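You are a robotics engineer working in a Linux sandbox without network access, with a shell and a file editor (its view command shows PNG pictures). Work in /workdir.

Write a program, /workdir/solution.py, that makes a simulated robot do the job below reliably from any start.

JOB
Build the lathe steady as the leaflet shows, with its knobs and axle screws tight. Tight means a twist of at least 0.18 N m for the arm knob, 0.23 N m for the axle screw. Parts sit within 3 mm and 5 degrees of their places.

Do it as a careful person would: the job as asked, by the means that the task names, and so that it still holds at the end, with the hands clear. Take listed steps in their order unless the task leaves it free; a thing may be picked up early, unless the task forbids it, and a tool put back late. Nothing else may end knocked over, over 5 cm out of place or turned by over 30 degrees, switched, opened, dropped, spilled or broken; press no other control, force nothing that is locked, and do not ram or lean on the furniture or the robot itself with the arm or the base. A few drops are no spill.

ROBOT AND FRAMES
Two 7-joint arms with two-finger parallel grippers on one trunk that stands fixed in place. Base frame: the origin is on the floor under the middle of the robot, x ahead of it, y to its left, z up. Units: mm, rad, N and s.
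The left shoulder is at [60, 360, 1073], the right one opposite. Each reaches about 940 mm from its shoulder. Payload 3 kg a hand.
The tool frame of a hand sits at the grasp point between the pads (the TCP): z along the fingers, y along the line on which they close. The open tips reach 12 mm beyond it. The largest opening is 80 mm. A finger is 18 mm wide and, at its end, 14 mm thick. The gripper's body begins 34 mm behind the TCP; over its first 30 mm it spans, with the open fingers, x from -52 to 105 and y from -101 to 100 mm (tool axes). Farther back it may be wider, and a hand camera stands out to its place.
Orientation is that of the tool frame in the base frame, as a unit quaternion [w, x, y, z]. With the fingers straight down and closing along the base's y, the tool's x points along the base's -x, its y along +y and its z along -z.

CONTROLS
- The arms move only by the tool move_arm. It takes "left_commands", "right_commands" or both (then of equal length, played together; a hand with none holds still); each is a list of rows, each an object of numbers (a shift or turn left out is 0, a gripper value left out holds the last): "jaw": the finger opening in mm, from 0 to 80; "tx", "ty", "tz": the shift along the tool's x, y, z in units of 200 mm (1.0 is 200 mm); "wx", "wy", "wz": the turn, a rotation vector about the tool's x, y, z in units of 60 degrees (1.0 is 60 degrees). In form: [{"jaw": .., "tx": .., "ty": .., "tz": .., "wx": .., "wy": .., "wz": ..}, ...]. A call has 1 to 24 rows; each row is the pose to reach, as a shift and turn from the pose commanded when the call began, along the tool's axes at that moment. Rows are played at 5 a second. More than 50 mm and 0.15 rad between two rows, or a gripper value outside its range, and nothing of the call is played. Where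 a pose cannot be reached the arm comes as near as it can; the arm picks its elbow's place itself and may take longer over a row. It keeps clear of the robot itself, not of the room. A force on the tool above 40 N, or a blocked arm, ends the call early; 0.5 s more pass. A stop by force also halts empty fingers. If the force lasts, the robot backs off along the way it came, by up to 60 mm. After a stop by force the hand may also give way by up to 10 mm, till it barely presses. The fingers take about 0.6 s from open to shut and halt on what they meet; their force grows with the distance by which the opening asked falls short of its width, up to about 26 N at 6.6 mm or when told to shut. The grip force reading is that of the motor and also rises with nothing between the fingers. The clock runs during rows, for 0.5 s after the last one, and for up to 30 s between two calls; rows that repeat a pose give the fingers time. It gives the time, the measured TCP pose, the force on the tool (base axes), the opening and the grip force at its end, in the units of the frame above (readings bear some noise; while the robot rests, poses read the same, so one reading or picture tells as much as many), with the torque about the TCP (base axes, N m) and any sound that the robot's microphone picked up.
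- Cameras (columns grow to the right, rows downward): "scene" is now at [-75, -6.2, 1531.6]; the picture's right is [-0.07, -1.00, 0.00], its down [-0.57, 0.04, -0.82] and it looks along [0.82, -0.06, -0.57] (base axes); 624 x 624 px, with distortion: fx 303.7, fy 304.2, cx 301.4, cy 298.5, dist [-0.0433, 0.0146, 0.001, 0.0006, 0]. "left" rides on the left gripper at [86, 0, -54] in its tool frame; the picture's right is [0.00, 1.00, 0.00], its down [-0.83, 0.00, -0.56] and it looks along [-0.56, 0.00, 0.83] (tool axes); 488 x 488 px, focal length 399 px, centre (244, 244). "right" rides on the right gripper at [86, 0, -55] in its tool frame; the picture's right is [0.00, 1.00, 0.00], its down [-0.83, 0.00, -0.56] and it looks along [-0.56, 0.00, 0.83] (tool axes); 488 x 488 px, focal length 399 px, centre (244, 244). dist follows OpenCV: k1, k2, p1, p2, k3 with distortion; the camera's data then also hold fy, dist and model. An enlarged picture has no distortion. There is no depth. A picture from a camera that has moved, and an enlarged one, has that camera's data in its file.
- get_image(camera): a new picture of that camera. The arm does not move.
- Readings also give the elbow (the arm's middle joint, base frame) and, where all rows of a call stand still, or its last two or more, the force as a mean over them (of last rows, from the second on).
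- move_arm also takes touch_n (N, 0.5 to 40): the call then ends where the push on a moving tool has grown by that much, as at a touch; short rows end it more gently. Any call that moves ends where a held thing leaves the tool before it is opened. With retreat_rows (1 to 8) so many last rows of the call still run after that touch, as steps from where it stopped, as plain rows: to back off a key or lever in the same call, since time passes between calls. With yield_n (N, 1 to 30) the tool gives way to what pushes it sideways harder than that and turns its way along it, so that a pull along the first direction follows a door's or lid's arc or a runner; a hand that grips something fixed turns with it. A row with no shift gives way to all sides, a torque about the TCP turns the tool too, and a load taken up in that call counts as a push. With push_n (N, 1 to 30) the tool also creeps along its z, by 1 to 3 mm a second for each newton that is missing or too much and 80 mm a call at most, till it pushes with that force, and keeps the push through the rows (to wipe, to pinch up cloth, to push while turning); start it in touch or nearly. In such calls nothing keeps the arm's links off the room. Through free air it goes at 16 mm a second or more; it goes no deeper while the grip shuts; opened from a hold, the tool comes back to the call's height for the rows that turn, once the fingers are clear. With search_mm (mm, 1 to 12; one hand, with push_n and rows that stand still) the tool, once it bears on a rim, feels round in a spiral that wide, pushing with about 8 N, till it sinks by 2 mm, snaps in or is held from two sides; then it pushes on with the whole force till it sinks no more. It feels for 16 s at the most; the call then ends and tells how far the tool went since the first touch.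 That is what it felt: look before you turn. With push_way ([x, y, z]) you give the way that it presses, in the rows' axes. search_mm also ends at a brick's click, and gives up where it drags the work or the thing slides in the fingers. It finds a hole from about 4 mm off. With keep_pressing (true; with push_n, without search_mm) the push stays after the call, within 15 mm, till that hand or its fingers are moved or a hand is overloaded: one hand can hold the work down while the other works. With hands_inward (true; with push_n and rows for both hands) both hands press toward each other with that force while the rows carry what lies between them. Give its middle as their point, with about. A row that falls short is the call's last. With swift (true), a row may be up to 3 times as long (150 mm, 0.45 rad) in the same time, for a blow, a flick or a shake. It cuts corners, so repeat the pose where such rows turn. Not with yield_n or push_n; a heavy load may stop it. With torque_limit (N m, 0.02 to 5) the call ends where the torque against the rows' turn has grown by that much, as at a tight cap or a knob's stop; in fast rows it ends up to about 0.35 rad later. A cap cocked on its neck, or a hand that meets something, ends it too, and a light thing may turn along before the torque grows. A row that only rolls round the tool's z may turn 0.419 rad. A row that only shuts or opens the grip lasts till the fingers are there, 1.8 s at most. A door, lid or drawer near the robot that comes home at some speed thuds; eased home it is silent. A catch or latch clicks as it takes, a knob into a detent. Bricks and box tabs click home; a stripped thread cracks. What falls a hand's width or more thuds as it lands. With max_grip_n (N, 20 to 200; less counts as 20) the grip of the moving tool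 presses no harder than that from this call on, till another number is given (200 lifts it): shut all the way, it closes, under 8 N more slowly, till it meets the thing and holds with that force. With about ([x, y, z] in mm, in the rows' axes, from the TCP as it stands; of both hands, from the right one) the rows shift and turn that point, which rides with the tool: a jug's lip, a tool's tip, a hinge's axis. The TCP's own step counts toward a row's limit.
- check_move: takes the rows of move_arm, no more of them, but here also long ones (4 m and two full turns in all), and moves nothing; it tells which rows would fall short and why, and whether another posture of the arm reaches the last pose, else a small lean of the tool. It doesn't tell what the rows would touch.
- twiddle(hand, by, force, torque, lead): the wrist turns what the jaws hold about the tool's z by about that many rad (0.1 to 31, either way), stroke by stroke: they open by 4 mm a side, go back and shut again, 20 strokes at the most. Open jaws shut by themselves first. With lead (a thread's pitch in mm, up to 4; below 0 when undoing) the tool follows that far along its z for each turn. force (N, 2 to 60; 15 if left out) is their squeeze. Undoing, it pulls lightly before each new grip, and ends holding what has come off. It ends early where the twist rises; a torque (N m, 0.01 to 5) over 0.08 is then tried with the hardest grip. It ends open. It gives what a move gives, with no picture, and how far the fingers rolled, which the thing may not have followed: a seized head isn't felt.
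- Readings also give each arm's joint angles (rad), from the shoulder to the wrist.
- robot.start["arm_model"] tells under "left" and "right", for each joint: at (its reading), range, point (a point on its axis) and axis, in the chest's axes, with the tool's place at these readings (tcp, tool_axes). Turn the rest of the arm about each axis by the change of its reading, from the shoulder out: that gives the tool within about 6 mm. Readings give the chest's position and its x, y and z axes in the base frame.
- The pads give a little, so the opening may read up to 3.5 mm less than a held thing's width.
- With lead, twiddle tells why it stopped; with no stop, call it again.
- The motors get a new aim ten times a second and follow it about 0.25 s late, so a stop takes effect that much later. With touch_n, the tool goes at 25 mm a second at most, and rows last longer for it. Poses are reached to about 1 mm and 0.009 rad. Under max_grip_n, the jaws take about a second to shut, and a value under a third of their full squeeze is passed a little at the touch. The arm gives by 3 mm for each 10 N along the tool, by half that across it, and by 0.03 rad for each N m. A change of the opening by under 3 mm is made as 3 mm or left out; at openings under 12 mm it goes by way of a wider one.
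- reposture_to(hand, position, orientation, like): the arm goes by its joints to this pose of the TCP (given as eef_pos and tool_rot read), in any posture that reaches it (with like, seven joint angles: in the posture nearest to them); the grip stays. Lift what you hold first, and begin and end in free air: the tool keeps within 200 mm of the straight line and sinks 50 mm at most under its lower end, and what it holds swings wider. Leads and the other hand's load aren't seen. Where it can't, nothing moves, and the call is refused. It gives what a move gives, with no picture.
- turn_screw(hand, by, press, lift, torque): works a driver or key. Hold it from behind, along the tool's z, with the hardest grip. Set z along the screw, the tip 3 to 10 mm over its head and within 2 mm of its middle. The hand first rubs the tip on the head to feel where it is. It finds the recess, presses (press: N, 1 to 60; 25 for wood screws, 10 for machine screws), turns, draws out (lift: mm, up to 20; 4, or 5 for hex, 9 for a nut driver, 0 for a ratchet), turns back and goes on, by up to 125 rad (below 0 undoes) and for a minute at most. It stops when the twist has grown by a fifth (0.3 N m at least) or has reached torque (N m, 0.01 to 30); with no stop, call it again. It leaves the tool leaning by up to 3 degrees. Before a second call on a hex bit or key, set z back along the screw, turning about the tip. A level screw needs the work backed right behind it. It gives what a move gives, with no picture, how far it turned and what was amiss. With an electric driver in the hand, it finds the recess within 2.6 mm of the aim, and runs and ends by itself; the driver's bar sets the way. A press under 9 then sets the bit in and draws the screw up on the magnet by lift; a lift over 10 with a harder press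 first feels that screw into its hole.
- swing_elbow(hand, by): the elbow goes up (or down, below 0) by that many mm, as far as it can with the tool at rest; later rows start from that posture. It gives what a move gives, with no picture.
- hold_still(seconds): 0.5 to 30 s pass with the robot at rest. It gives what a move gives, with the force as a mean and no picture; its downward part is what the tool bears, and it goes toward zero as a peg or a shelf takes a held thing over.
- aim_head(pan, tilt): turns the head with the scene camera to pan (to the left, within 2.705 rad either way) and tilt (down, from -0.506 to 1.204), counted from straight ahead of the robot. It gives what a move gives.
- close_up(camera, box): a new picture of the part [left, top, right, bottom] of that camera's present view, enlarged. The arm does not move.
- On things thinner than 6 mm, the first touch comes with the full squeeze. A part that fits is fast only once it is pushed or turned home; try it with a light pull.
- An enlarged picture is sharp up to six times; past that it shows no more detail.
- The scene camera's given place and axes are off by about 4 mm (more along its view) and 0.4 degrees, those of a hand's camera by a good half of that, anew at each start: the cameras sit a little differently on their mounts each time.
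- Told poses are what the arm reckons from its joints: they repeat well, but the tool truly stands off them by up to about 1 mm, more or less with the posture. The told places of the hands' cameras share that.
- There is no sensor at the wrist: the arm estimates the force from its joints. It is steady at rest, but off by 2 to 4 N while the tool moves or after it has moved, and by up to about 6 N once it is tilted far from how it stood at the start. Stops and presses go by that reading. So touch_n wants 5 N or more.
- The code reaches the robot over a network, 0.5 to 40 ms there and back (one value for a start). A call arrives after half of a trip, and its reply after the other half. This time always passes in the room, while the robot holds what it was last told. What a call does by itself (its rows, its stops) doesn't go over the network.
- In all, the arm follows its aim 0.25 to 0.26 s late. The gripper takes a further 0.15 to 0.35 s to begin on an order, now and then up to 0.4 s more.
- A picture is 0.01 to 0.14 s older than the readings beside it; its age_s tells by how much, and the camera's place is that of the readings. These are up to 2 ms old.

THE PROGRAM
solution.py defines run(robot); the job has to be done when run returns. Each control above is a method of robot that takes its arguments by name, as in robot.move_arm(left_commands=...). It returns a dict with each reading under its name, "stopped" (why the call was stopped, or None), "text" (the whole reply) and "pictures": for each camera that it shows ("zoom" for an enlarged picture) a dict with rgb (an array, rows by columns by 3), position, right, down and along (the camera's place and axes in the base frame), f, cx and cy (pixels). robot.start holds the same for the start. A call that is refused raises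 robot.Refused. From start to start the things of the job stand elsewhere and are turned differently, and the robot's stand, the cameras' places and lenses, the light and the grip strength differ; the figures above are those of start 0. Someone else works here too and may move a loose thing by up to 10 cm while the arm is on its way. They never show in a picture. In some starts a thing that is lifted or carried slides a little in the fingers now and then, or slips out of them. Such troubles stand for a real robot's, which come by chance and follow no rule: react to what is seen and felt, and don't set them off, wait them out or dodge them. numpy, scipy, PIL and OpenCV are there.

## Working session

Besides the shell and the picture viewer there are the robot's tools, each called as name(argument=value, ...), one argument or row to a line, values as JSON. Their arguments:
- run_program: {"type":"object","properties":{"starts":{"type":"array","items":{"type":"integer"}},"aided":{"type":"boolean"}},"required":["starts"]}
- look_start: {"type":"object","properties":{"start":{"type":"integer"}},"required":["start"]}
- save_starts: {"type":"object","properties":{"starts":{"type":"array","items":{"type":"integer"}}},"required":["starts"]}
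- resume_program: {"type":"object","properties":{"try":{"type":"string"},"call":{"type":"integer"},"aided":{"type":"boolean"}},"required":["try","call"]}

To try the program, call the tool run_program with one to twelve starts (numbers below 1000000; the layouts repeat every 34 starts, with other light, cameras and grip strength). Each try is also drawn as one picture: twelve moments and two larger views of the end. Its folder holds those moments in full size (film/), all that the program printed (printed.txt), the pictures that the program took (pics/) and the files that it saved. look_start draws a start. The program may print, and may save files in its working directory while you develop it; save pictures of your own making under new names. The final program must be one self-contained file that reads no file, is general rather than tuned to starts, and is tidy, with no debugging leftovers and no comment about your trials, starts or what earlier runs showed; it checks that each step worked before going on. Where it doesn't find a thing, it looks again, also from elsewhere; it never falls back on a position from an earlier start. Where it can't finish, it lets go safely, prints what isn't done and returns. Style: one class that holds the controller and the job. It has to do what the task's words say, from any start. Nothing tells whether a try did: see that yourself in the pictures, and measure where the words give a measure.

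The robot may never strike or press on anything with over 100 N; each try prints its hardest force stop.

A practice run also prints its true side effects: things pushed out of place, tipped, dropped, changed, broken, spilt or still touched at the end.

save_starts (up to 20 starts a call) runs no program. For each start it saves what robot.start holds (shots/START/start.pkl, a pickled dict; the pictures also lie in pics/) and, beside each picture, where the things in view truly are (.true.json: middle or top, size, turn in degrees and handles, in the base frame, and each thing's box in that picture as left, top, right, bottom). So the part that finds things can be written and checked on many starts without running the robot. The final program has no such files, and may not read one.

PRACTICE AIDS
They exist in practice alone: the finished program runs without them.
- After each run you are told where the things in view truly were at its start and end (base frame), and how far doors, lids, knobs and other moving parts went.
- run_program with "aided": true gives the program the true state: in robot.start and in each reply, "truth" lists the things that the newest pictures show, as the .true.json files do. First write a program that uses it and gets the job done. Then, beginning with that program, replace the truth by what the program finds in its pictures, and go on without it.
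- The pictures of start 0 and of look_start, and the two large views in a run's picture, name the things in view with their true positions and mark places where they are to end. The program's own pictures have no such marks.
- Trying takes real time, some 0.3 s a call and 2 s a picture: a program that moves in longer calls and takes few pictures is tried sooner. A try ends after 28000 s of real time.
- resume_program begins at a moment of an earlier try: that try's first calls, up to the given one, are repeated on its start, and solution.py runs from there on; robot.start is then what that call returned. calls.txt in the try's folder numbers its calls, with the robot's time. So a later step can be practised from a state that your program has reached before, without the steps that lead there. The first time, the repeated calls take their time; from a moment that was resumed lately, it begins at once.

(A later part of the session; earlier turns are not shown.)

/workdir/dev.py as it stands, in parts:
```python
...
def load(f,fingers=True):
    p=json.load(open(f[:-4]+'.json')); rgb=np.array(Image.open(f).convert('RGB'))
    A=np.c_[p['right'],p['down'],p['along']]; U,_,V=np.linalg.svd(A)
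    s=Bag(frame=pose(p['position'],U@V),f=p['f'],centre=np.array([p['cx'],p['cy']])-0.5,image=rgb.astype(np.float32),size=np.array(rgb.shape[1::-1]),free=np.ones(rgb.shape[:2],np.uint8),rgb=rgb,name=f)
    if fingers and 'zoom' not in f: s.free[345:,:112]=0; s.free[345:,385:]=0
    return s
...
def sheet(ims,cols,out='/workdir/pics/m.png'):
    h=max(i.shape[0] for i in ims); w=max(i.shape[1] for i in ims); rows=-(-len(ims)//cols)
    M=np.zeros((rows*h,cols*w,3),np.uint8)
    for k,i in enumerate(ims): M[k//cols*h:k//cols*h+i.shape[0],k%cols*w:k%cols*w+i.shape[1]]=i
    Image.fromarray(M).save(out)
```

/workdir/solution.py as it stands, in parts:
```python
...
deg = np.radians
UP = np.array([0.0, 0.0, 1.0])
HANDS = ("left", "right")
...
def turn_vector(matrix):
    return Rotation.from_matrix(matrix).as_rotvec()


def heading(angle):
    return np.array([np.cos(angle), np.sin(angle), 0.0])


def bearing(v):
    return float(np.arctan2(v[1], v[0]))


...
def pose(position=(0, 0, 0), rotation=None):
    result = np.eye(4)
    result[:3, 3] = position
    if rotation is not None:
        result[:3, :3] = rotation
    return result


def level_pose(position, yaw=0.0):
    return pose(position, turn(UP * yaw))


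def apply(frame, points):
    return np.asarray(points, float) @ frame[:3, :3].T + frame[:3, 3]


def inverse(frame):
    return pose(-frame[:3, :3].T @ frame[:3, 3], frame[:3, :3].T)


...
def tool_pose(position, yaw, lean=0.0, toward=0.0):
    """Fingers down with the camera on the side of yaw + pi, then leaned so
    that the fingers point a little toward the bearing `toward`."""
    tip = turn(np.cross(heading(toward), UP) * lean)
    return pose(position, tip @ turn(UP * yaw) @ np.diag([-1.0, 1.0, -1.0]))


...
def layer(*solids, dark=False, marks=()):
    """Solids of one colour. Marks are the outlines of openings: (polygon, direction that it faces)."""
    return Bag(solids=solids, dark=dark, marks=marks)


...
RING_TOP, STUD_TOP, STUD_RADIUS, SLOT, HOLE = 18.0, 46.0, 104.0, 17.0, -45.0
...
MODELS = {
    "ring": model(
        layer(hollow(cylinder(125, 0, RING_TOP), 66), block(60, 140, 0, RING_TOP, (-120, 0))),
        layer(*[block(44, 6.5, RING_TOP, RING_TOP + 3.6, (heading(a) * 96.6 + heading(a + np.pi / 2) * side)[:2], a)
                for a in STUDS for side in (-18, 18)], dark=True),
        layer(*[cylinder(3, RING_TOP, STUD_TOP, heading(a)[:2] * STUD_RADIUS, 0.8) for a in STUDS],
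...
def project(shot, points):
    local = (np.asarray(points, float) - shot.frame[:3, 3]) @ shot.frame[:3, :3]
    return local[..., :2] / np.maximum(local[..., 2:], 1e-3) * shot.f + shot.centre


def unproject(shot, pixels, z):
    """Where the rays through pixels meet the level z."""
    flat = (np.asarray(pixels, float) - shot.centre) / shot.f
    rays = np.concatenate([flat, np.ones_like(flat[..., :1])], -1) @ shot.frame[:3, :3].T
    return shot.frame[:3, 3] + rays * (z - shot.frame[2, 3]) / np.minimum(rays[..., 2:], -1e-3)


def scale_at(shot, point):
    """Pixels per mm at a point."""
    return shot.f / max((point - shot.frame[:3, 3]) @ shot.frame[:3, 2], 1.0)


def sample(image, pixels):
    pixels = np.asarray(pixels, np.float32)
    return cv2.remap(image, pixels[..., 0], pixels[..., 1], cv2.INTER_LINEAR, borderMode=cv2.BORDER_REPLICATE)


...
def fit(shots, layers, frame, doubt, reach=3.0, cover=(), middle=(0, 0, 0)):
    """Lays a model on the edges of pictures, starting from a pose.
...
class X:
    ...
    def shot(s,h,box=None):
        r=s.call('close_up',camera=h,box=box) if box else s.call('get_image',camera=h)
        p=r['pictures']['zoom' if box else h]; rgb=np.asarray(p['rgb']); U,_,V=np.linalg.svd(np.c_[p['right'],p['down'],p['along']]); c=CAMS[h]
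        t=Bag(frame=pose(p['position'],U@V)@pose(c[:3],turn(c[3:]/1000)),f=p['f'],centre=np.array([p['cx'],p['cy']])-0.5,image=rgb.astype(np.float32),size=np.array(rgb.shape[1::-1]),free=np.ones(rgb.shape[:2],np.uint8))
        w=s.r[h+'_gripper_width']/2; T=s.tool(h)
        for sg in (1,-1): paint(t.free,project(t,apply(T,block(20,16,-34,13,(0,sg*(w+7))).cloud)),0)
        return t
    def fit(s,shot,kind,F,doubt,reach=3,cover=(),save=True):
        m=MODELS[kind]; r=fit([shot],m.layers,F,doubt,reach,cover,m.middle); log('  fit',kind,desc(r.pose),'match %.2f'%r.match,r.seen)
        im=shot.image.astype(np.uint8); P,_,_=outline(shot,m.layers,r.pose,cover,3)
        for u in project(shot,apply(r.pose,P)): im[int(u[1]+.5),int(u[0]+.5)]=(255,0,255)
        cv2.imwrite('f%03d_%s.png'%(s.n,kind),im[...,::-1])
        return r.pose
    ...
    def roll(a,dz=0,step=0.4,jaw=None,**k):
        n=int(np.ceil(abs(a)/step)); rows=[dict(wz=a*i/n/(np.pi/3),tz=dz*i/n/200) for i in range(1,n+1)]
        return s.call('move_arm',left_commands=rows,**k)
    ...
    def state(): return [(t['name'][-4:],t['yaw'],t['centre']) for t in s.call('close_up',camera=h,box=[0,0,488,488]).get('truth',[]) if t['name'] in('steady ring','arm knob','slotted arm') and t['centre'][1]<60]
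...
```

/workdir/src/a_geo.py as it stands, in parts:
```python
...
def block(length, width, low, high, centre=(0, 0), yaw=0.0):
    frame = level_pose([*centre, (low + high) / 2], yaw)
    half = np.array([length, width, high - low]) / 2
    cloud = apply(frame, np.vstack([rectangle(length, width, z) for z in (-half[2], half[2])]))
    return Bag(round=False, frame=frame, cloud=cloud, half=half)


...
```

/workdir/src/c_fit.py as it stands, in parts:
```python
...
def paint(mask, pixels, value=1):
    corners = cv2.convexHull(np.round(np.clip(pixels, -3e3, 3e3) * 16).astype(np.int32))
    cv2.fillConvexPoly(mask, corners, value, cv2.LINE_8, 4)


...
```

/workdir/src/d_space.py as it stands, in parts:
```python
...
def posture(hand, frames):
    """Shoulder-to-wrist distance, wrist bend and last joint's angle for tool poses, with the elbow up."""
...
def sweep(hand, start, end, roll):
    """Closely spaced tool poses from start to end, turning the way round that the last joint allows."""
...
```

```bash
cd /workdir && cat > src/e_find.py <<'E'
# ---------------------------------------------------------------- finding things

def plan_view(shot, image, middle, span, step):
    """A square of the level through middle, seen from straight above (rows along x), and its points."""
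    ticks = np.arange(-span, span + 1, step)
    points = middle + np.stack([*np.meshgrid(ticks, ticks, indexing="ij"), np.zeros((len(ticks),) * 2)], -1)
    return sample(image, project(shot, points)), points


def find_ring(shot, layers, level):
    """The fit of the ring, which is sought as a bright band between a dark bore and a dark surround."""
    grey = cv2.GaussianBlur(shot.image.mean(-1), (0, 0), 1.5 * scale_at(shot, unproject(shot, shot.centre, level)))
    grey = np.minimum(grey, np.percentile(grey, 70))
    view, points = plan_view(shot, grey, unproject(shot, shot.centre, level + RING_TOP), 330, 3)
    radius = np.hypot(*np.meshgrid(*[np.arange(-141, 142, 3)] * 2))
    bands = [(radius > low) & (radius < high) for low, high in ((69, 122), (45, 62), (130, 142))]
    pattern = sum(weight * band / band.sum() for weight, band in zip((2, -1, -1), bands))
    centre = points.reshape(-1, 3)[cv2.filter2D(view, -1, pattern).argmax()] - UP * RING_TOP
    ring = fit([shot], [layer(MODELS["ring"].solids[0])], pose(centre), [8, 8, 5, 0, 0, 0], 10).pose
    bright = np.array([[x, y, RING_TOP] for x in (-132, -144) for y in np.linspace(-62, 62, 6)])
    dim = np.vstack([bright * [0, 1, 1] - [160, 0, 0], [[-130, 80, RING_TOP], [-130, -80, RING_TOP]],
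                     *[solid.cloud[4:] * 0.7 + solid.frame[:3, 3] * 0.3 for solid in MODELS["ring"].layers[1].solids]])
    frames = [ring @ level_pose((0, 0, 0), yaw) for yaw in deg(np.arange(0, 360, 2))]
    merit = [np.subtract(*[sample(grey, project(shot, apply(frame, spots))[None]).mean() for spots in (bright, dim)])
             for frame in frames]
    return max((fit([shot], layers, frames[(np.argmax(merit) + third) % 180], [3, 3, 4, 0, 0, 0.05], 5)
                for third in (0, 60, 120)), key=lambda found: found.match)


E
cat > collect.py <<'E'
import pickle
class Builder:
    def __init__(self, robot):
        self.robot, self.state = robot, robot.start
        self.mount = {h: inverse(self.tool(h)) @ self.told(robot.start["pictures"][h]) for h in HANDS}
        self.data=[]
    @staticmethod
    def told(picture):
        left, _, right = np.linalg.svd(np.c_[picture["right"], picture["down"], picture["along"]])
        return pose(picture["position"], left @ right)
    def call(self, control, **arguments):
        reply = getattr(self.robot, control)(**arguments)
        if "left_eef_pos" in reply: self.state = reply
        return reply
    def tool(self, hand):
        return pose(self.state[hand + "_eef_pos"], Rotation.from_quat(np.roll(self.state[hand + "_tool_rot"], -1)).as_matrix())
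    def play(self, hand, frames, jaw=None, **options):
        for first in range(0, len(frames), 24):
            rows = []
            for step in inverse(self.tool(hand)) @ np.array(frames[first:first + 24]):
                values = np.r_[step[:3, 3] / 200, turn_vector(step[:3, :3]) / deg(60)]
                rows.append(dict(zip(("tx", "ty", "tz", "wx", "wy", "wz"), values.tolist())))
                if jaw is not None: rows[-1]["jaw"] = float(jaw)
            r=self.call("move_arm", **{hand + "_commands": rows}, **options)
            if r["stopped"]: print(r['stopped']); return r['stopped']
    def go(self,hand,T,jaw=None):
        self.play(hand,list(sweep(hand,self.tool(hand),T,self.state[hand+'_joint angles'][6])[4::4]),jaw)
        e=inverse(self.tool(hand))@T
        if np.linalg.norm(e[:3,3])>3: print('miss',hand,T[:3,3],e[:3,3])
    def grab(self,hand,tag,box=None):
        r=self.call('close_up',camera=hand,box=box) if box else self.call('get_image',camera=hand)
        p=r['pictures']['zoom' if box else hand]
        self.data.append(dict(tag=tag,hand=hand,box=box,p=p,tool=self.tool(hand),jaw=self.state[hand+'_gripper_width'],truth=r.get('truth'),q=self.state[hand+'_joint angles']))
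        rgb=np.asarray(p['rgb'])
        return Bag(frame=self.told(p),f=p['f'],centre=np.array([p['cx'],p['cy']])-0.5,image=rgb.astype(np.float32),size=np.array(rgb.shape[1::-1]),free=np.ones(rgb.shape[:2],np.uint8))
    def above(self,hand,p):
        return pose(p,np.array([[0,-1,0],[-1,0,0],[0,0,-1.]]))@inverse(self.mount[hand])
    def survey(self,hand,ys):
        for y in ys:
            self.go(hand,self.above(hand,[self.ring[0,3]-80,self.ring[1,3]+12+y,1210]))
            for t in (0,174):
                for l in (70,244): self.grab(hand,'view%d'%y,[l,t,l+174,t+174])
    def calibrate(self,hand):
        c=self.ring[:3,3]; out=c-SHOULDERS[hand]; az=bearing(out); c=c-heading(az)*max(0,np.hypot(*out[:2])-750)
        s=-SIDES[hand]
        for tag,z,yaw,jaw in (('far',190,-90,80),('near',80,-90,20),('near',80,90,20),('far',190,90,80)):
            self.go(hand,tool_pose(c+UP*z,az+s*deg(yaw)),jaw); self.play(hand,[self.tool(hand)]*2); self.grab(hand,tag)
def run(robot):
    s=Builder(robot)
    s.go('left',tool_pose([500,420,1040],0))
    s.go('right',s.above('right',[690,-100,1210]))
    sh=s.grab('right','first'); sh.free[345:,:112]=0; sh.free[345:,376:]=0
    f=find_ring(sh,MODELS['ring'].layers,749); s.ring=f.pose; print(f.pose[:3,3].round(1),round(np.degrees(bearing(f.pose[:3,0])),1),round(f.match,2))
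    s.survey('right',(-520,-325,-130)); s.calibrate('right'); s.go('right',tool_pose([500,-420,1040],0))
    s.calibrate('left'); s.survey('left',(65,260,455))
    pickle.dump(dict(data=s.data,mount=s.mount,ring=s.ring),open('data.pkl','wb'))
E
cat src/[a-e]_*.py collect.py > solution.py; python3 - <<'E'
exec(open('/workdir/dev.py').read())
import time
for n in range(1,11):
    sh=load(f'/workdir/runs/008_start{n}/pics/009_right.png'); t=time.time(); f=find_ring(sh,MODELS['ring'].layers,749)
    print(n,f.pose[:3,3].round(1),round(np.degrees(bearing(f.pose[:3,0])),1),round(f.match,2),round(time.time()-t,2))
print(sh.frame.round(2))
E
```

```text
1 [751.7 -63.  753.2] -89.9 0.97 0.12
2 [750.9 -64.1 751.8] -90.0 0.98 0.12
3 [754.9 -60.6 750. ] -89.8 0.97 0.12
4 [ 751.1 -164.6  746.7] -90.0 0.97 0.12
5 [761.4 -67.1 750.5] -90.0 0.97 0.11
6 [758.3 -66.4 751.8] -89.8 0.97 0.12
7 [752.7 -61.1 747.1] -89.9 0.97 0.13
8 [756.3 -63.9 744.3] -90.3 0.97 0.12Traceback (most recent call last):
  File "<stdin>", line 4, in <module>
  File "<string>", line 5, in load
FileNotFoundError: [Errno 2] No such file or directory: '/workdir/runs/008_start9/pics/009_right.json'
```

run_program(
  starts=[11,12,13,14,15,16,17,4],
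  aided=true,
)

```text
start 11: the program ran to its end; ended at 84 s after 66 calls; force stops 0; side effects: none; picture: runs/022_start11/film.png
truly, at the start (base frame, mm): steady ring middle [755.0, -101.0, 772.0], turned -90.0 degrees; steady foot middle [678.0, 322.0, 755.0], turned 4.0 degrees; slotted arm middle [635.0, 225.0, 755.0], turned -90.0 degrees; clamp washer middle [879.0, 92.0, 753.0], turned -86.0 degrees; brass axle middle [733.0, -499.0, 764.0], turned -165.0 degrees; steady wheel middle [659.0, -541.0, 749.0], turned 168.0 degrees; slotted arm middle [695.0, 225.0, 755.0], turned -90.0 degrees; clamp washer middle [685.0, 74.0, 753.0], turned -122.0 degrees; brass axle middle [704.0, -355.0, 764.0], turned -148.0 degrees; steady wheel middle [653.0, -336.0, 758.0], turned 42.0 degrees; slotted arm middle [755.0, 225.0, 755.0], turned -90.0 degrees; clamp washer middle [595.0, -75.0, 751.0], turned 113.0 degrees; brass axle middle [843.0, -516.0, 755.0], turned 66.0 degrees; steady wheel middle [620.0, -422.0, 758.0], turned -178.0 degrees; arm knob middle [823.0, 312.0, 753.0], turned -12.0 degrees; axle screw middle [665.0, -435.0, 755.0], turned -60.0 degrees
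truly, at the end (base frame, mm): steady ring middle [755.0, -101.0, 772.0], turned -90.0 degrees; steady foot middle [678.0, 322.0, 755.0], turned 4.0 degrees; slotted arm middle [635.0, 225.0, 755.0], turned -90.0 degrees; clamp washer middle [879.0, 92.0, 753.0], turned -86.0 degrees; brass axle middle [733.0, -499.0, 764.0], turned -165.0 degrees; steady wheel middle [659.0, -541.0, 749.0], turned 168.0 degrees; slotted arm middle [695.0, 225.0, 755.0], turned -90.0 degrees; clamp washer middle [685.0, 74.0, 753.0], turned -122.0 degrees; brass axle middle [704.0, -355.0, 764.0], turned -148.0 degrees; steady wheel middle [653.0, -336.0, 758.0], turned 42.0 degrees; slotted arm middle [755.0, 225.0, 755.0], turned -90.0 degrees; clamp washer middle [595.0, -75.0, 751.0], turned 113.0 degrees; brass axle middle [843.0, -516.0, 755.0], turned 66.0 degrees; steady wheel middle [620.0, -422.0, 758.0], turned -178.0 degrees; arm knob middle [823.0, 312.0, 753.0], turned -12.0 degrees; axle screw middle [665.0, -435.0, 755.0], turned -60.0 degrees
[ 752.4 -112.1  751.4] -90.0 0.98

start 12: the program ran to its end; ended at 63 s after 62 calls; force stops 0; side effects: none; picture: runs/022_start12/film.png
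truly, at the start (base frame, mm): steady ring middle [755.0, -51.0, 772.0], turned -90.0 degrees; steady foot middle [815.0, 275.0, 764.0], turned -90.0 degrees; slotted arm middle [635.0, 275.0, 755.0], turned -90.0 degrees; clamp washer middle [878.0, 123.0, 753.0], turned 47.0 degrees; brass axle middle [828.0, -309.0, 764.0], turned 136.0 degrees; steady wheel middle [625.0, -280.0, 758.0], turned -59.0 degrees; slotted arm middle [695.0, 275.0, 755.0], turned -90.0 degrees; clamp washer middle [601.0, 91.0, 753.0], turned -165.0 degrees; brass axle middle [668.0, -492.0, 755.0], turned -144.0 degrees; steady wheel middle [705.0, -272.0, 758.0], turned -90.0 degrees; slotted arm middle [830.0, 388.0, 751.0], turned 27.0 degrees; clamp washer middle [787.0, 156.0, 753.0], turned -111.0 degrees; brass axle middle [661.0, -369.0, 764.0], turned -161.0 degrees; steady wheel middle [775.0, -300.0, 758.0], turned -62.0 degrees; arm knob middle [756.0, 267.0, 760.0], turned -142.0 degrees; axle screw middle [723.0, -436.0, 755.0], turned 28.0 degrees
truly, at the end (base frame, mm): steady ring middle [755.0, -51.0, 772.0], turned -90.0 degrees; steady foot middle [815.0, 275.0, 764.0], turned -90.0 degrees; slotted arm middle [635.0, 275.0, 755.0], turned -90.0 degrees; clamp washer middle [878.0, 123.0, 753.0], turned 47.0 degrees; brass axle middle [828.0, -309.0, 764.0], turned 136.0 degrees; steady wheel middle [625.0, -280.0, 758.0], turned -59.0 degrees; slotted arm middle [695.0, 275.0, 755.0], turned -90.0 degrees; clamp washer middle [601.0, 91.0, 753.0], turned -165.0 degrees; brass axle middle [668.0, -492.0, 755.0], turned -144.0 degrees; steady wheel middle [705.0, -272.0, 758.0], turned -90.0 degrees; slotted arm middle [830.0, 388.0, 751.0], turned 27.0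 degrees; clamp washer middle [787.0, 156.0, 753.0], turned -111.0 degrees; brass axle middle [661.0, -369.0, 764.0], turned -161.0 degrees; steady wheel middle [775.0, -300.0, 758.0], turned -62.0 degrees; arm knob middle [756.0, 267.0, 760.0], turned -142.0 degrees; axle screw middle [723.0, -436.0, 755.0], turned 28.0 degrees
[752.4 -61.1 746. ] -90.2 0.97

start 13: the program ran to its end; ended at 65 s after 62 calls; force stops 0; side effects: none; picture: runs/022_start13/film.png
truly, at the start (base frame, mm): steady ring middle [755.0, -50.0, 772.0], turned -90.0 degrees; steady foot middle [815.0, 275.0, 764.0], turned -90.0 degrees; slotted arm middle [603.0, 227.0, 755.0], turned 119.0 degrees; clamp washer middle [640.0, 138.0, 753.0], turned 80.0 degrees; brass axle middle [670.0, -490.0, 755.0], turned 10.0 degrees; steady wheel middle [609.0, -477.0, 749.0], turned 39.0 degrees; slotted arm middle [730.0, 263.0, 755.0], turned -112.0 degrees; clamp washer middle [595.0, 21.0, 751.0], turned 119.0 degrees; brass axle middle [805.0, -284.0, 764.0], turned 73.0 degrees; steady wheel middle [702.0, -440.0, 758.0], turned -14.0 degrees; slotted arm middle [726.0, 392.0, 746.0], turned -3.0 degrees; clamp washer middle [755.0, 165.0, 753.0], turned -90.0 degrees; brass axle middle [796.0, -431.0, 764.0], turned -126.0 degrees; steady wheel middle [636.0, -270.0, 758.0], turned -14.0 degrees; arm knob middle [877.0, 310.0, 760.0], turned -90.0 degrees; axle screw middle [592.0, -388.0, 750.0], turned -157.0 degrees
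truly, at the end (base frame, mm): steady ring middle [755.0, -50.0, 772.0], turned -90.0 degrees; steady foot middle [815.0, 275.0, 764.0], turned -90.0 degrees; slotted arm middle [603.0, 227.0, 755.0], turned 119.0 degrees; clamp washer middle [640.0, 138.0, 753.0], turned 80.0 degrees; brass axle middle [670.0, -490.0, 755.0], turned 10.0 degrees; steady wheel middle [609.0, -477.0, 749.0], turned 39.0 degrees; slotted arm middle [730.0, 263.0, 755.0], turned -112.0 degrees; clamp washer middle [595.0, 21.0, 751.0], turned 119.0 degrees; brass axle middle [805.0, -284.0, 764.0], turned 73.0 degrees; steady wheel middle [702.0, -440.0, 758.0], turned -14.0 degrees; slotted arm middle [726.0, 392.0, 746.0], turned -3.0 degrees; clamp washer middle [755.0, 165.0, 753.0], turned -90.0 degrees; brass axle middle [796.0, -431.0, 764.0], turned -126.0 degrees; steady wheel middle [636.0, -270.0, 758.0], turned -14.0 degrees; arm knob middle [877.0, 310.0, 760.0], turned -90.0 degrees; axle screw middle [592.0, -388.0, 750.0], turned -157.0 degrees
[756.3 -64.3 751.3] -90.0 0.97

start 14: the program ran to its end; ended at 63 s after 62 calls; force stops 0; side effects: none; picture: runs/022_start14/film.png
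truly, at the start (base frame, mm): steady ring middle [755.0, -50.0, 772.0], turned -90.0 degrees; steady foot middle [814.0, 173.0, 764.0], turned 78.0 degrees; slotted arm middle [626.0, 357.0, 754.0], turned 79.0 degrees; clamp washer middle [604.0, 119.0, 753.0], turned -173.0 degrees; brass axle middle [797.0, -395.0, 764.0], turned -171.0 degrees; steady wheel middle [629.0, -301.0, 758.0], turned 128.0 degrees; slotted arm middle [701.0, 292.0, 755.0], turned 103.0 degrees; clamp washer middle [722.0, 134.0, 753.0], turned -150.0 degrees; brass axle middle [853.0, -482.0, 748.0], turned -25.0 degrees; steady wheel middle [705.0, -272.0, 758.0], turned -90.0 degrees; slotted arm middle [755.0, 275.0, 755.0], turned -90.0 degrees; clamp washer middle [597.0, 33.0, 752.0], turned -18.0 degrees; brass axle middle [811.0, -476.0, 748.0], turned -5.0 degrees; steady wheel middle [764.0, -302.0, 758.0], turned 1.0 degrees; arm knob middle [825.0, 372.0, 751.0], turned 144.0 degrees; axle screw middle [618.0, -377.0, 755.0], turned 109.0 degrees
truly, at the end (base frame, mm): steady ring middle [755.0, -50.0, 772.0], turned -90.0 degrees; steady foot middle [814.0, 173.0, 764.0], turned 78.0 degrees; slotted arm middle [626.0, 357.0, 754.0], turned 79.0 degrees; clamp washer middle [604.0, 119.0, 753.0], turned -173.0 degrees; brass axle middle [797.0, -395.0, 764.0], turned -171.0 degrees; steady wheel middle [629.0, -301.0, 758.0], turned 128.0 degrees; slotted arm middle [701.0, 292.0, 755.0], turned 103.0 degrees; clamp washer middle [722.0, 134.0, 753.0], turned -150.0 degrees; brass axle middle [853.0, -482.0, 748.0], turned -25.0 degrees; steady wheel middle [705.0, -272.0, 758.0], turned -90.0 degrees; slotted arm middle [755.0, 275.0, 755.0], turned -90.0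 degrees; clamp washer middle [597.0, 33.0, 752.0], turned -18.0 degrees; brass axle middle [811.0, -476.0, 748.0], turned -5.0 degrees; steady wheel middle [764.0, -302.0, 758.0], turned 1.0 degrees; arm knob middle [825.0, 372.0, 751.0], turned 144.0 degrees; axle screw middle [618.0, -377.0, 755.0], turned 109.0 degrees
[755.8 -65.2 749.5] -89.8 0.98

start 15: the program ran to its end; ended at 64 s after 62 calls; force stops 0; side effects: none; picture: runs/022_start15/film.png
truly, at the start (base frame, mm): steady ring middle [755.0, -50.0, 772.0], turned -90.0 degrees; steady foot middle [813.0, 397.0, 755.0], turned 5.0 degrees; slotted arm middle [601.0, 367.0, 753.0], turned 111.0 degrees; clamp washer middle [592.0, -54.0, 750.0], turned 97.0 degrees; brass axle middle [742.0, -435.0, 764.0], turned -172.0 degrees; steady wheel middle [790.0, -269.0, 758.0], turned 19.0 degrees; slotted arm middle [695.0, 275.0, 755.0], turned -90.0 degrees; clamp washer middle [688.0, 125.0, 753.0], turned -103.0 degrees; brass axle middle [571.0, -362.0, 748.0], turned -62.0 degrees; steady wheel middle [717.0, -301.0, 758.0], turned 81.0 degrees; slotted arm middle [755.0, 275.0, 755.0], turned -90.0 degrees; clamp washer middle [877.0, 132.0, 753.0], turned 171.0 degrees; brass axle middle [710.0, -484.0, 748.0], turned -153.0 degrees; steady wheel middle [797.0, -458.0, 755.0], turned 53.0 degrees; arm knob middle [642.0, 188.0, 760.0], turned 79.0 degrees; axle screw middle [663.0, -433.0, 755.0], turned -167.0 degrees
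truly, at the end (base frame, mm): steady ring middle [755.0, -50.0, 772.0], turned -90.0 degrees; steady foot middle [813.0, 397.0, 755.0], turned 5.0 degrees; slotted arm middle [601.0, 367.0, 753.0], turned 111.0 degrees; clamp washer middle [592.0, -54.0, 750.0], turned 97.0 degrees; brass axle middle [742.0, -435.0, 764.0], turned -172.0 degrees; steady wheel middle [790.0, -269.0, 758.0], turned 19.0 degrees; slotted arm middle [695.0, 275.0, 755.0], turned -90.0 degrees; clamp washer middle [688.0, 125.0, 753.0], turned -103.0 degrees; brass axle middle [571.0, -362.0, 748.0], turned -62.0 degrees; steady wheel middle [717.0, -301.0, 758.0], turned 81.0 degrees; slotted arm middle [755.0, 275.0, 755.0], turned -90.0 degrees; clamp washer middle [877.0, 132.0, 753.0], turned 171.0 degrees; brass axle middle [710.0, -484.0, 748.0], turned -153.0 degrees; steady wheel middle [797.0, -458.0, 755.0], turned 53.0 degrees; arm knob middle [642.0, 188.0, 760.0], turned 79.0 degrees; axle screw middle [663.0, -433.0, 755.0], turned -167.0 degrees
[757.6 -66.2 751.4] -89.9 0.97

start 16: the program ran to its end; ended at 62 s after 62 calls; force stops 0; side effects: none; picture: runs/022_start16/film.png
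truly, at the start (base frame, mm): steady ring middle [755.0, -50.0, 772.0], turned -90.0 degrees; steady foot middle [811.0, 254.0, 764.0], turned -82.0 degrees; slotted arm middle [693.0, 395.0, 746.0], turned 4.0 degrees; clamp washer middle [821.0, 153.0, 753.0], turned -108.0 degrees; brass axle middle [816.0, -414.0, 764.0], turned 28.0 degrees; steady wheel middle [645.0, -463.0, 754.0], turned -142.0 degrees; slotted arm middle [695.0, 275.0, 755.0], turned -90.0 degrees; clamp washer middle [773.0, 164.0, 753.0], turned -76.0 degrees; brass axle middle [854.0, -268.0, 764.0], turned -155.0 degrees; steady wheel middle [717.0, -300.0, 758.0], turned 44.0 degrees; slotted arm middle [755.0, 275.0, 755.0], turned -90.0 degrees; clamp washer middle [592.0, 292.0, 750.0], turned 5.0 degrees; brass axle middle [703.0, -477.0, 755.0], turned 176.0 degrees; steady wheel middle [763.0, -503.0, 749.0], turned -53.0 degrees; arm knob middle [860.0, 277.0, 760.0], turned -89.0 degrees; axle screw middle [855.0, -459.0, 750.0], turned -107.0 degrees
truly, at the end (base frame, mm): steady ring middle [755.0, -50.0, 772.0], turned -90.0 degrees; steady foot middle [811.0, 254.0, 764.0], turned -82.0 degrees; slotted arm middle [693.0, 395.0, 746.0], turned 4.0 degrees; clamp washer middle [821.0, 153.0, 753.0], turned -108.0 degrees; brass axle middle [816.0, -414.0, 764.0], turned 28.0 degrees; steady wheel middle [645.0, -463.0, 754.0], turned -142.0 degrees; slotted arm middle [695.0, 275.0, 755.0], turned -90.0 degrees; clamp washer middle [773.0, 164.0, 753.0], turned -76.0 degrees; brass axle middle [854.0, -268.0, 764.0], turned -155.0 degrees; steady wheel middle [717.0, -300.0, 758.0], turned 44.0 degrees; slotted arm middle [755.0, 275.0, 755.0], turned -90.0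 degrees; clamp washer middle [592.0, 292.0, 750.0], turned 5.0 degrees; brass axle middle [703.0, -477.0, 755.0], turned 176.0 degrees; steady wheel middle [763.0, -503.0, 749.0], turned -53.0 degrees; arm knob middle [860.0, 277.0, 760.0], turned -89.0 degrees; axle screw middle [855.0, -459.0, 750.0], turned -107.0 degrees
[754.1 -62.3 749.7] -89.9 0.97

start 17: the program ran to its end; ended at 83 s after 66 calls; force stops 0; side effects: none; picture: runs/022_start17/film.png
truly, at the start (base frame, mm): steady ring middle [755.0, -100.0, 772.0], turned -90.0 degrees; steady foot middle [754.0, 197.0, 764.0], turned -74.0 degrees; slotted arm middle [635.0, 225.0, 755.0], turned -90.0 degrees; clamp washer middle [707.0, 66.0, 753.0], turned -151.0 degrees; brass axle middle [667.0, -527.0, 755.0], turned -37.0 degrees; steady wheel middle [613.0, -355.0, 758.0], turned 22.0 degrees; slotted arm middle [695.0, 225.0, 755.0], turned -90.0 degrees; clamp washer middle [595.0, 71.0, 751.0], turned 59.0 degrees; steady wheel middle [705.0, -322.0, 758.0], turned -90.0 degrees; slotted arm middle [659.0, 336.0, 746.0], turned -170.0 degrees; clamp washer middle [593.0, -94.0, 750.0], turned 69.0 degrees; brass axle middle [661.0, -417.0, 764.0], turned 65.0 degrees; steady wheel middle [863.0, -472.0, 758.0], turned 19.0 degrees; arm knob middle [815.0, 337.0, 751.0], turned -144.0 degrees; axle screw middle [816.0, -455.0, 755.0], turned -125.0 degrees; arm knob middle [873.0, 347.0, 751.0], turned 166.0 degrees
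truly, at the end (base frame, mm): steady ring middle [755.0, -100.0, 772.0], turned -90.0 degrees; steady foot middle [754.0, 197.0, 764.0], turned -74.0 degrees; slotted arm middle [635.0, 225.0, 755.0], turned -90.0 degrees; clamp washer middle [707.0, 66.0, 753.0], turned -151.0 degrees; brass axle middle [667.0, -527.0, 755.0], turned -37.0 degrees; steady wheel middle [613.0, -355.0, 758.0], turned 22.0 degrees; slotted arm middle [695.0, 225.0, 755.0], turned -90.0 degrees; clamp washer middle [595.0, 71.0, 751.0], turned 59.0 degrees; brass axle middle [781.0, -552.0, 755.0], turned 109.0 degrees; steady wheel middle [705.0, -322.0, 758.0], turned -90.0 degrees; slotted arm middle [659.0, 336.0, 746.0], turned -170.0 degrees; clamp washer middle [593.0, -94.0, 750.0], turned 69.0 degrees; brass axle middle [661.0, -417.0, 764.0], turned 65.0 degrees; steady wheel middle [863.0, -472.0, 758.0], turned 19.0 degrees; arm knob middle [815.0, 337.0, 751.0], turned -144.0 degrees; axle screw middle [816.0, -455.0, 755.0], turned -125.0 degrees
[ 757.2 -113.1  748.7] -90.2 0.97

start 4: the program ran to its end; ended at 83 s after 66 calls; force stops 0; side effects: none; picture: runs/022_start4/film.png
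truly, at the start (base frame, mm): steady ring middle [755.0, -150.0, 772.0], turned -90.0 degrees; steady foot middle [815.0, 175.0, 764.0], turned -90.0 degrees; slotted arm middle [724.0, 296.0, 746.0], turned -158.0 degrees; clamp washer middle [592.0, -27.0, 750.0], turned -86.0 degrees; brass axle middle [611.0, -573.0, 755.0], turned -61.0 degrees; steady wheel middle [649.0, -473.0, 758.0], turned -163.0 degrees; slotted arm middle [646.0, 104.0, 755.0], turned 84.0 degrees; clamp washer middle [590.0, 40.0, 749.0], turned 178.0 degrees; brass axle middle [682.0, -573.0, 748.0], turned -163.0 degrees; steady wheel middle [723.0, -383.0, 758.0], turned -81.0 degrees; slotted arm middle [746.0, 145.0, 755.0], turned 86.0 degrees; clamp washer middle [771.0, 29.0, 753.0], turned -157.0 degrees; brass axle middle [717.0, -584.0, 755.0], turned -79.0 degrees; steady wheel middle [817.0, -420.0, 758.0], turned 0.0 degrees; arm knob middle [846.0, 286.0, 751.0], turned -4.0 degrees; axle screw middle [767.0, -568.0, 746.0], turned -75.0 degrees
truly, at the end (base frame, mm): steady ring middle [755.0, -150.0, 772.0], turned -90.0 degrees; steady foot middle [815.0, 175.0, 764.0], turned -90.0 degrees; slotted arm middle [724.0, 296.0, 746.0], turned -158.0 degrees; clamp washer middle [592.0, -27.0, 750.0], turned -86.0 degrees; brass axle middle [611.0, -573.0, 755.0], turned -61.0 degrees; steady wheel middle [649.0, -473.0, 758.0], turned -163.0 degrees; slotted arm middle [646.0, 104.0, 755.0], turned 84.0 degrees; clamp washer middle [590.0, 40.0, 749.0], turned 178.0 degrees; brass axle middle [682.0, -573.0, 748.0], turned -163.0 degrees; steady wheel middle [723.0, -383.0, 758.0], turned -81.0 degrees; slotted arm middle [746.0, 145.0, 755.0], turned 86.0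 degrees; clamp washer middle [771.0, 29.0, 753.0], turned -157.0 degrees; brass axle middle [717.0, -584.0, 755.0], turned -79.0 degrees; steady wheel middle [817.0, -420.0, 758.0], turned 0.0 degrees; arm knob middle [846.0, 286.0, 751.0], turned -4.0 degrees; axle screw middle [767.0, -568.0, 746.0], turned -75.0 degrees
[ 751.  -164.7  746.9] -90.0 0.98
```

```bash
cd /workdir
cat > dat.py <<'E'
exec(open('/workdir/dev.py').read())
import pickle,time,glob
np.set_printoptions(precision=2,suppress=True,linewidth=200)
def told(p):
    l,_,r=np.linalg.svd(np.c_[p["right"],p["down"],p["along"]]); return pose(p["position"],l@r)
def mk(ds):
    d=ds[0]; p=d['p']; im=[np.asarray(e['p']['rgb']) for e in ds]
    rgb=im[0] if len(im)==1 else np.vstack([np.hstack(im[:2]),np.hstack(im[2:])])
    s=Bag(frame=told(p),f=p['f'],centre=np.array([p['cx'],p['cy']])-0.5,image=rgb.astype(np.float32),size=np.array(rgb.shape[1::-1]),free=np.ones(rgb.shape[:2],np.uint8),tool=d['tool'],jaw=d['jaw'],hand=d['hand'],tag=d['tag'],q=d['q'])
    for sg in (1,-1): paint(s.free,project(s,apply(s.tool,np.vstack([block(20,16,-8,13,(0,sg*(s.jaw/2+7))).cloud,block(20,37,-34,-33,(0,sg*(s.jaw/2+17))).cloud]))),0)
    return s
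def data(n):
    D=pickle.load(open(glob.glob(f'/workdir/runs/02[23]_start{n}/data.pkl')[0],'rb')); shots=[]; i=0; L=D['data']; truth={}
    while i<len(L):
        k=4 if L[i]['box'] else 1; shots.append(mk(L[i:i+k])); i+=k
    for d in L:
        for t in d['truth'] or []: truth[(t['name'],tuple(np.round(t.get('centre',t.get('center',t.get('middle'))))))]=t
    return shots,list(truth.values()),D
E
python3 - <<'E'
exec(open('/workdir/dat.py').read())
shots,truth,D=data(11)
for s in shots: print(s.tag,s.hand,s.tool[:3,3],np.array(s.q),np.array(posture(s.hand,s.tool)))
print(len(truth),truth[1]); print([(d['p']['f'],d['p']['cx'],d['p']['cy']) for d in D['data'][1:5]])
sheet([cv2.resize(s.image.astype(np.uint8),(488,488),interpolation=cv2.INTER_AREA) for s in shots if s.tag.startswith('view')],3)
E
```

```text
first right [ 650.9  -98.9 1116.6] [ 0.3   0.05  0.13  2.07 -0.51  0.52 -2.33] [501.85   0.52  -2.32]
view-520 right [ 632.9 -619.2 1116.1] [-2.13 -0.57  1.49  2.06  1.22  0.91  1.93] [486.43   0.51   2.3 ]
view-325 right [ 632.7 -423.9 1116.1] [-0.87 -0.22  0.76  2.34  0.52  0.4  -3.64] [422.23   0.35  -3.4 ]
view-130 right [ 632.9 -229.1 1117.2] [-0.9  -0.3   1.13  2.31  0.29  0.39 -3.09] [438.66   0.4   -2.63]
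far right [ 752.9 -112.6  941.5] [-2.08 -1.16  1.9   1.27  1.07  1.41  1.12] [652.83   1.09   1.57]
near right [ 751.9 -111.4  830.7] [-2.1  -1.29  2.    1.3   1.17  1.25  1.09] [647.51   0.89   1.57]
near right [ 751.9 -111.4  830.6] [-2.21 -1.13  2.25  1.31  0.9   1.11 -1.97] [648.17   0.9   -1.57]
far right [ 753.  -112.2  941.2] [-2.17 -0.99  2.16  1.29  0.82  1.28 -1.94] [653.42   1.09  -1.57]
far left [681.  -61.  940.9] [ 0.5   0.78  0.14  1.24 -0.11  1.12  1.62] [665.92   1.12   1.57]
near left [680.  -62.4 832.1] [ 0.52  0.93  0.12  1.26 -0.12  0.95  1.63] [663.61   0.95   1.58]
near left [679.5 -62.8 831.3] [ 0.19  1.04  0.62  1.24 -0.61  1.04 -1.29] [662.6    0.94  -1.57]
far left [679.6 -62.4 941.6] [ 0.17  0.89  0.67  1.22 -0.55  1.21 -1.33] [666.57   1.12  -1.57]
view65 left [ 632.1  -35.4 1115.8] [-0.11  0.31  0.86  1.81 -0.87  0.81 -1.95] [559.01   0.68  -2.11]
view260 left [ 631.2  160.3 1116.2] [-0.41 -0.1   0.75  2.25 -0.3   0.42 -2.55] [458.95   0.45  -2.43]
view455 left [ 632.1  354.  1117.2] [-0.36 -0.19  0.37  2.38  0.16  0.36 -3.25] [418.28   0.35  -3.12]
22 {'name': 'steady foot', 'centre': [678.0, 322.0, 755.0], 'size': [120.0, 28.0, 30.0], 'yaw': 4.0, 'tilt': 0, 'foot_top_z': [740.0, 770.0]}
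[(1117.8, 488.0, 684.3), (1117.8, 0.0, 684.3), (1117.8, 488.0, 196.3), (1117.8, 0.0, 196.3)]
```

View /workdir/pics/m.png

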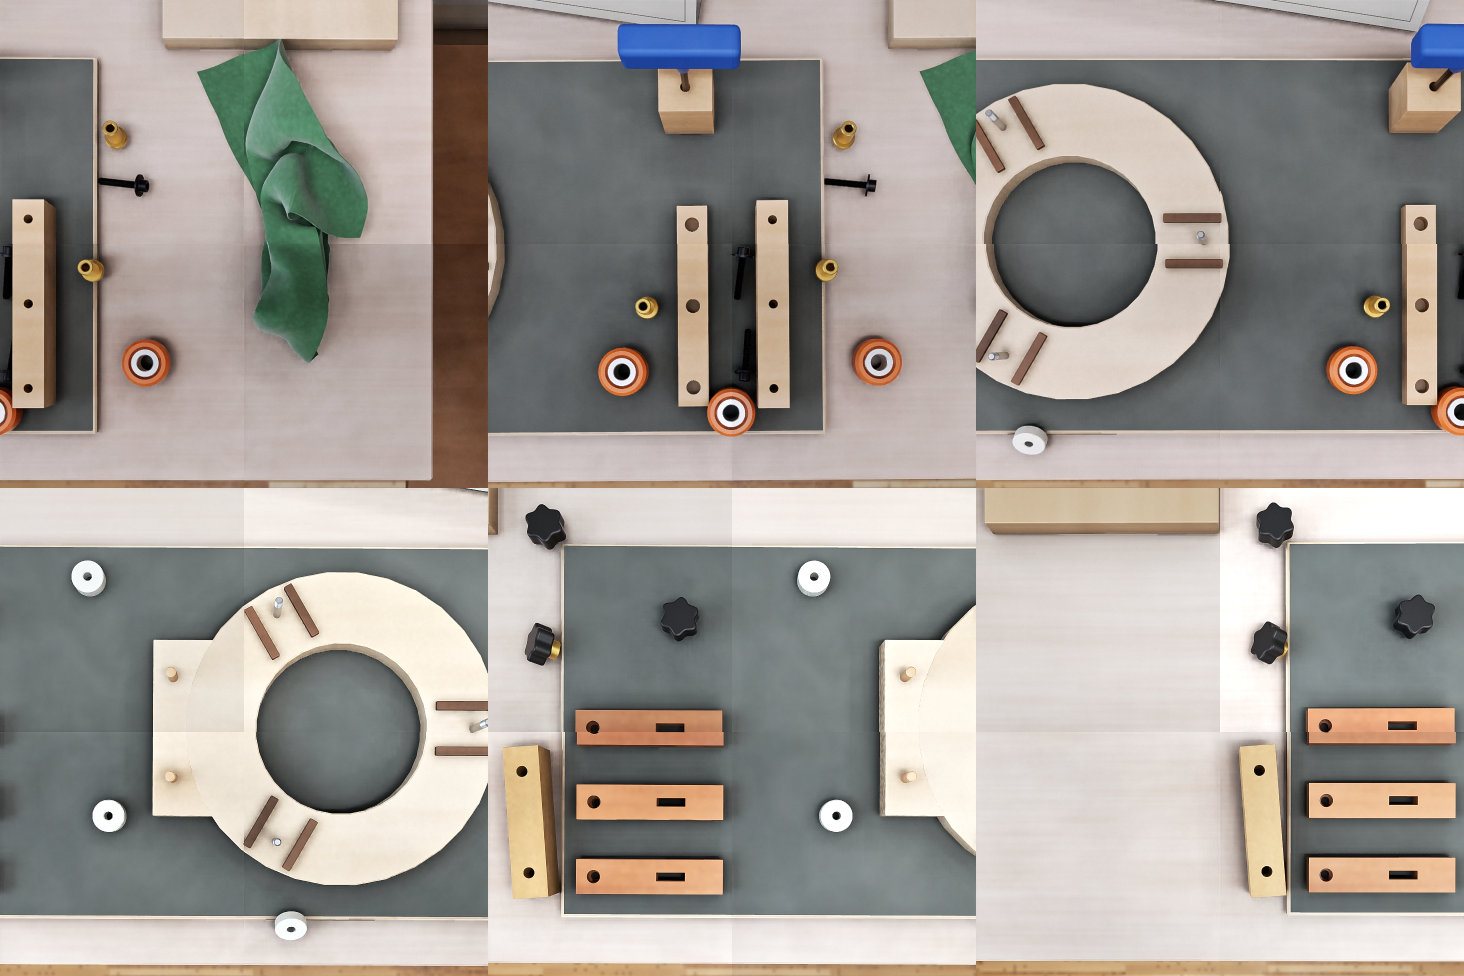

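```bash
cd /workdir && python3 - <<'E'
exec(open('/workdir/dat.py').read())
shots,truth,D=data(11)
L=D['data']
for i,d in enumerate(L):
    if d['box']:
        F=told(d['p'])
        if d['box'][:2]==[70,0]: F0=F
        E=inverse(F0)@F; print(d['tag'],d['box'][:2],E[:3,3],turn_vector(E[:3,:3])*1000,d['p']['age_s'])
E
sed -n 1,16p runs/022_start11/calls.txt
```

```text
view-520 [70, 0] [0. 0. 0.] [0. 0. 0.] 0.02
view-520 [244, 0] [-0.2 -0.1 -0.2] [ 0.1  0.2 -0.5] 0.026
view-520 [70, 174] [-0.5 -0.3 -0.2] [ 0.   0.3 -0.9] 0.043
view-520 [244, 174] [-0.5 -0.3 -0.2] [-0.05  0.3  -1.1 ] 0.04
view-325 [70, 0] [0. 0. 0.] [0. 0. 0.] 0.031
view-325 [244, 0] [-0.  -0.1 -0. ] [-0.1 -0.2  0.2] 0.038
view-325 [70, 174] [-0.  -0.1 -0. ] [-0.1 -0.5  0.5] 0.021
view-325 [244, 174] [ 0.1 -0.  -0. ] [-0.15 -0.7   0.8 ] 0.027
view-130 [70, 0] [0. 0. 0.] [0. 0. 0.] 0.045
view-130 [244, 0] [-0.3  0.1 -0. ] [ 0.3 -0.2 -0.7] 0.042
view-130 [70, 174] [-0.5  0.1 -0.1] [ 0.5 -0.3 -1.3] 0.015
view-130 [244, 174] [-0.3  0.2 -0.2] [ 0.6 -0.5 -1.5] 0.021
view65 [70, 0] [0. 0. 0.] [0. 0. 0.] 0.024
view65 [244, 0] [0. 0. 0.] [ 0.   0.3 -0.3] 0.03
view65 [70, 174] [ 0.1  0.1 -0.2] [ 0.1  0.6 -0.6] 0.047
view65 [244, 174] [ 0.2  0.1 -0.2] [ 0.1  0.8 -0.7] 0.02
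view260 [70, 0] [0. 0. 0.] [0. 0. 0.] 0.037
view260 [244, 0] [-0.1  0.  -0. ] [ 0.  -0.6 -1.1] 0.044
view260 [70, 174] [-0.3 -0.1 -0. ] [-0.09 -1.1  -1.9 ] 0.017
view260 [244, 174] [-0.4 -0.2 -0. ] [-0.29 -1.3  -2.3 ] 0.047
view455 [70, 0] [0. 0. 0.] [0. 0. 0.] 0.031
view455 [244, 0] [-0.3 -0.1  0.1] [-0.2  -0.2  -1.05] 0.038
view455 [70, 174] [-0.6 -0.1  0.3] [-0.2  -0.14 -2.2 ] 0.021
view455 [244, 174] [-0.6 -0.1  0.3] [-0.3  -0.14 -2.65] 0.027
1 2.2 s move_arm
2 7.5 s move_arm
3 9.1 s move_arm
4 9.1 s get_image
5 14.6 s move_arm
6 21.8 s move_arm
7 22.7 s move_arm
8 22.7 s close_up
9 22.8 s close_up
10 22.8 s close_up
11 22.9 s close_up
12 28.2 s move_arm
13 33.6 s move_arm
14 34.3 s move_arm
15 34.4 s close_up
16 34.4 s close_up
```

```bash
cd /workdir && python3 - <<'E'
exec(open('/workdir/dat.py').read())
ims=[]
for n in (11,13,16):
    shots,truth,D=data(n)
    for s in (shots[4],shots[5],shots[8],shots[9]):
        im=cv2.resize(s.image[340:].astype(np.uint8),None,fx=1.5,fy=1.5,interpolation=cv2.INTER_CUBIC); ims.append(im)
        print(n,s.hand,s.jaw,s.f,(inverse(s.tool)@s.frame)[:3,3])
sheet(ims,2)
E
```

```text
11 right 80.1 398.6 [ 86.92   1.52 -55.1 ]
11 right 19.6 398.6 [ 86.48   1.5  -55.3 ]
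11 left 80.1 398.6 [ 85.63   0.18 -55.29]
11 left 20.0 398.6 [ 85.34   0.63 -55.41]
13 right 80.1 398.6 [ 84.6    0.5  -55.49]
13 right 20.3 398.6 [ 84.08   0.48 -55.15]
13 left 80.1 398.6 [ 85.16  -0.21 -55.15]
13 left 20.3 398.6 [ 85.33  -0.32 -55.15]
16 right 80.0 398.6 [ 86.81  -0.88 -55.2 ]
16 right 20.1 398.6 [ 86.88  -1.08 -54.95]
16 left 80.0 398.6 [ 86.    -0.15 -55.05]
16 left 19.8 398.6 [ 85.89  -0.02 -55.4 ]
```

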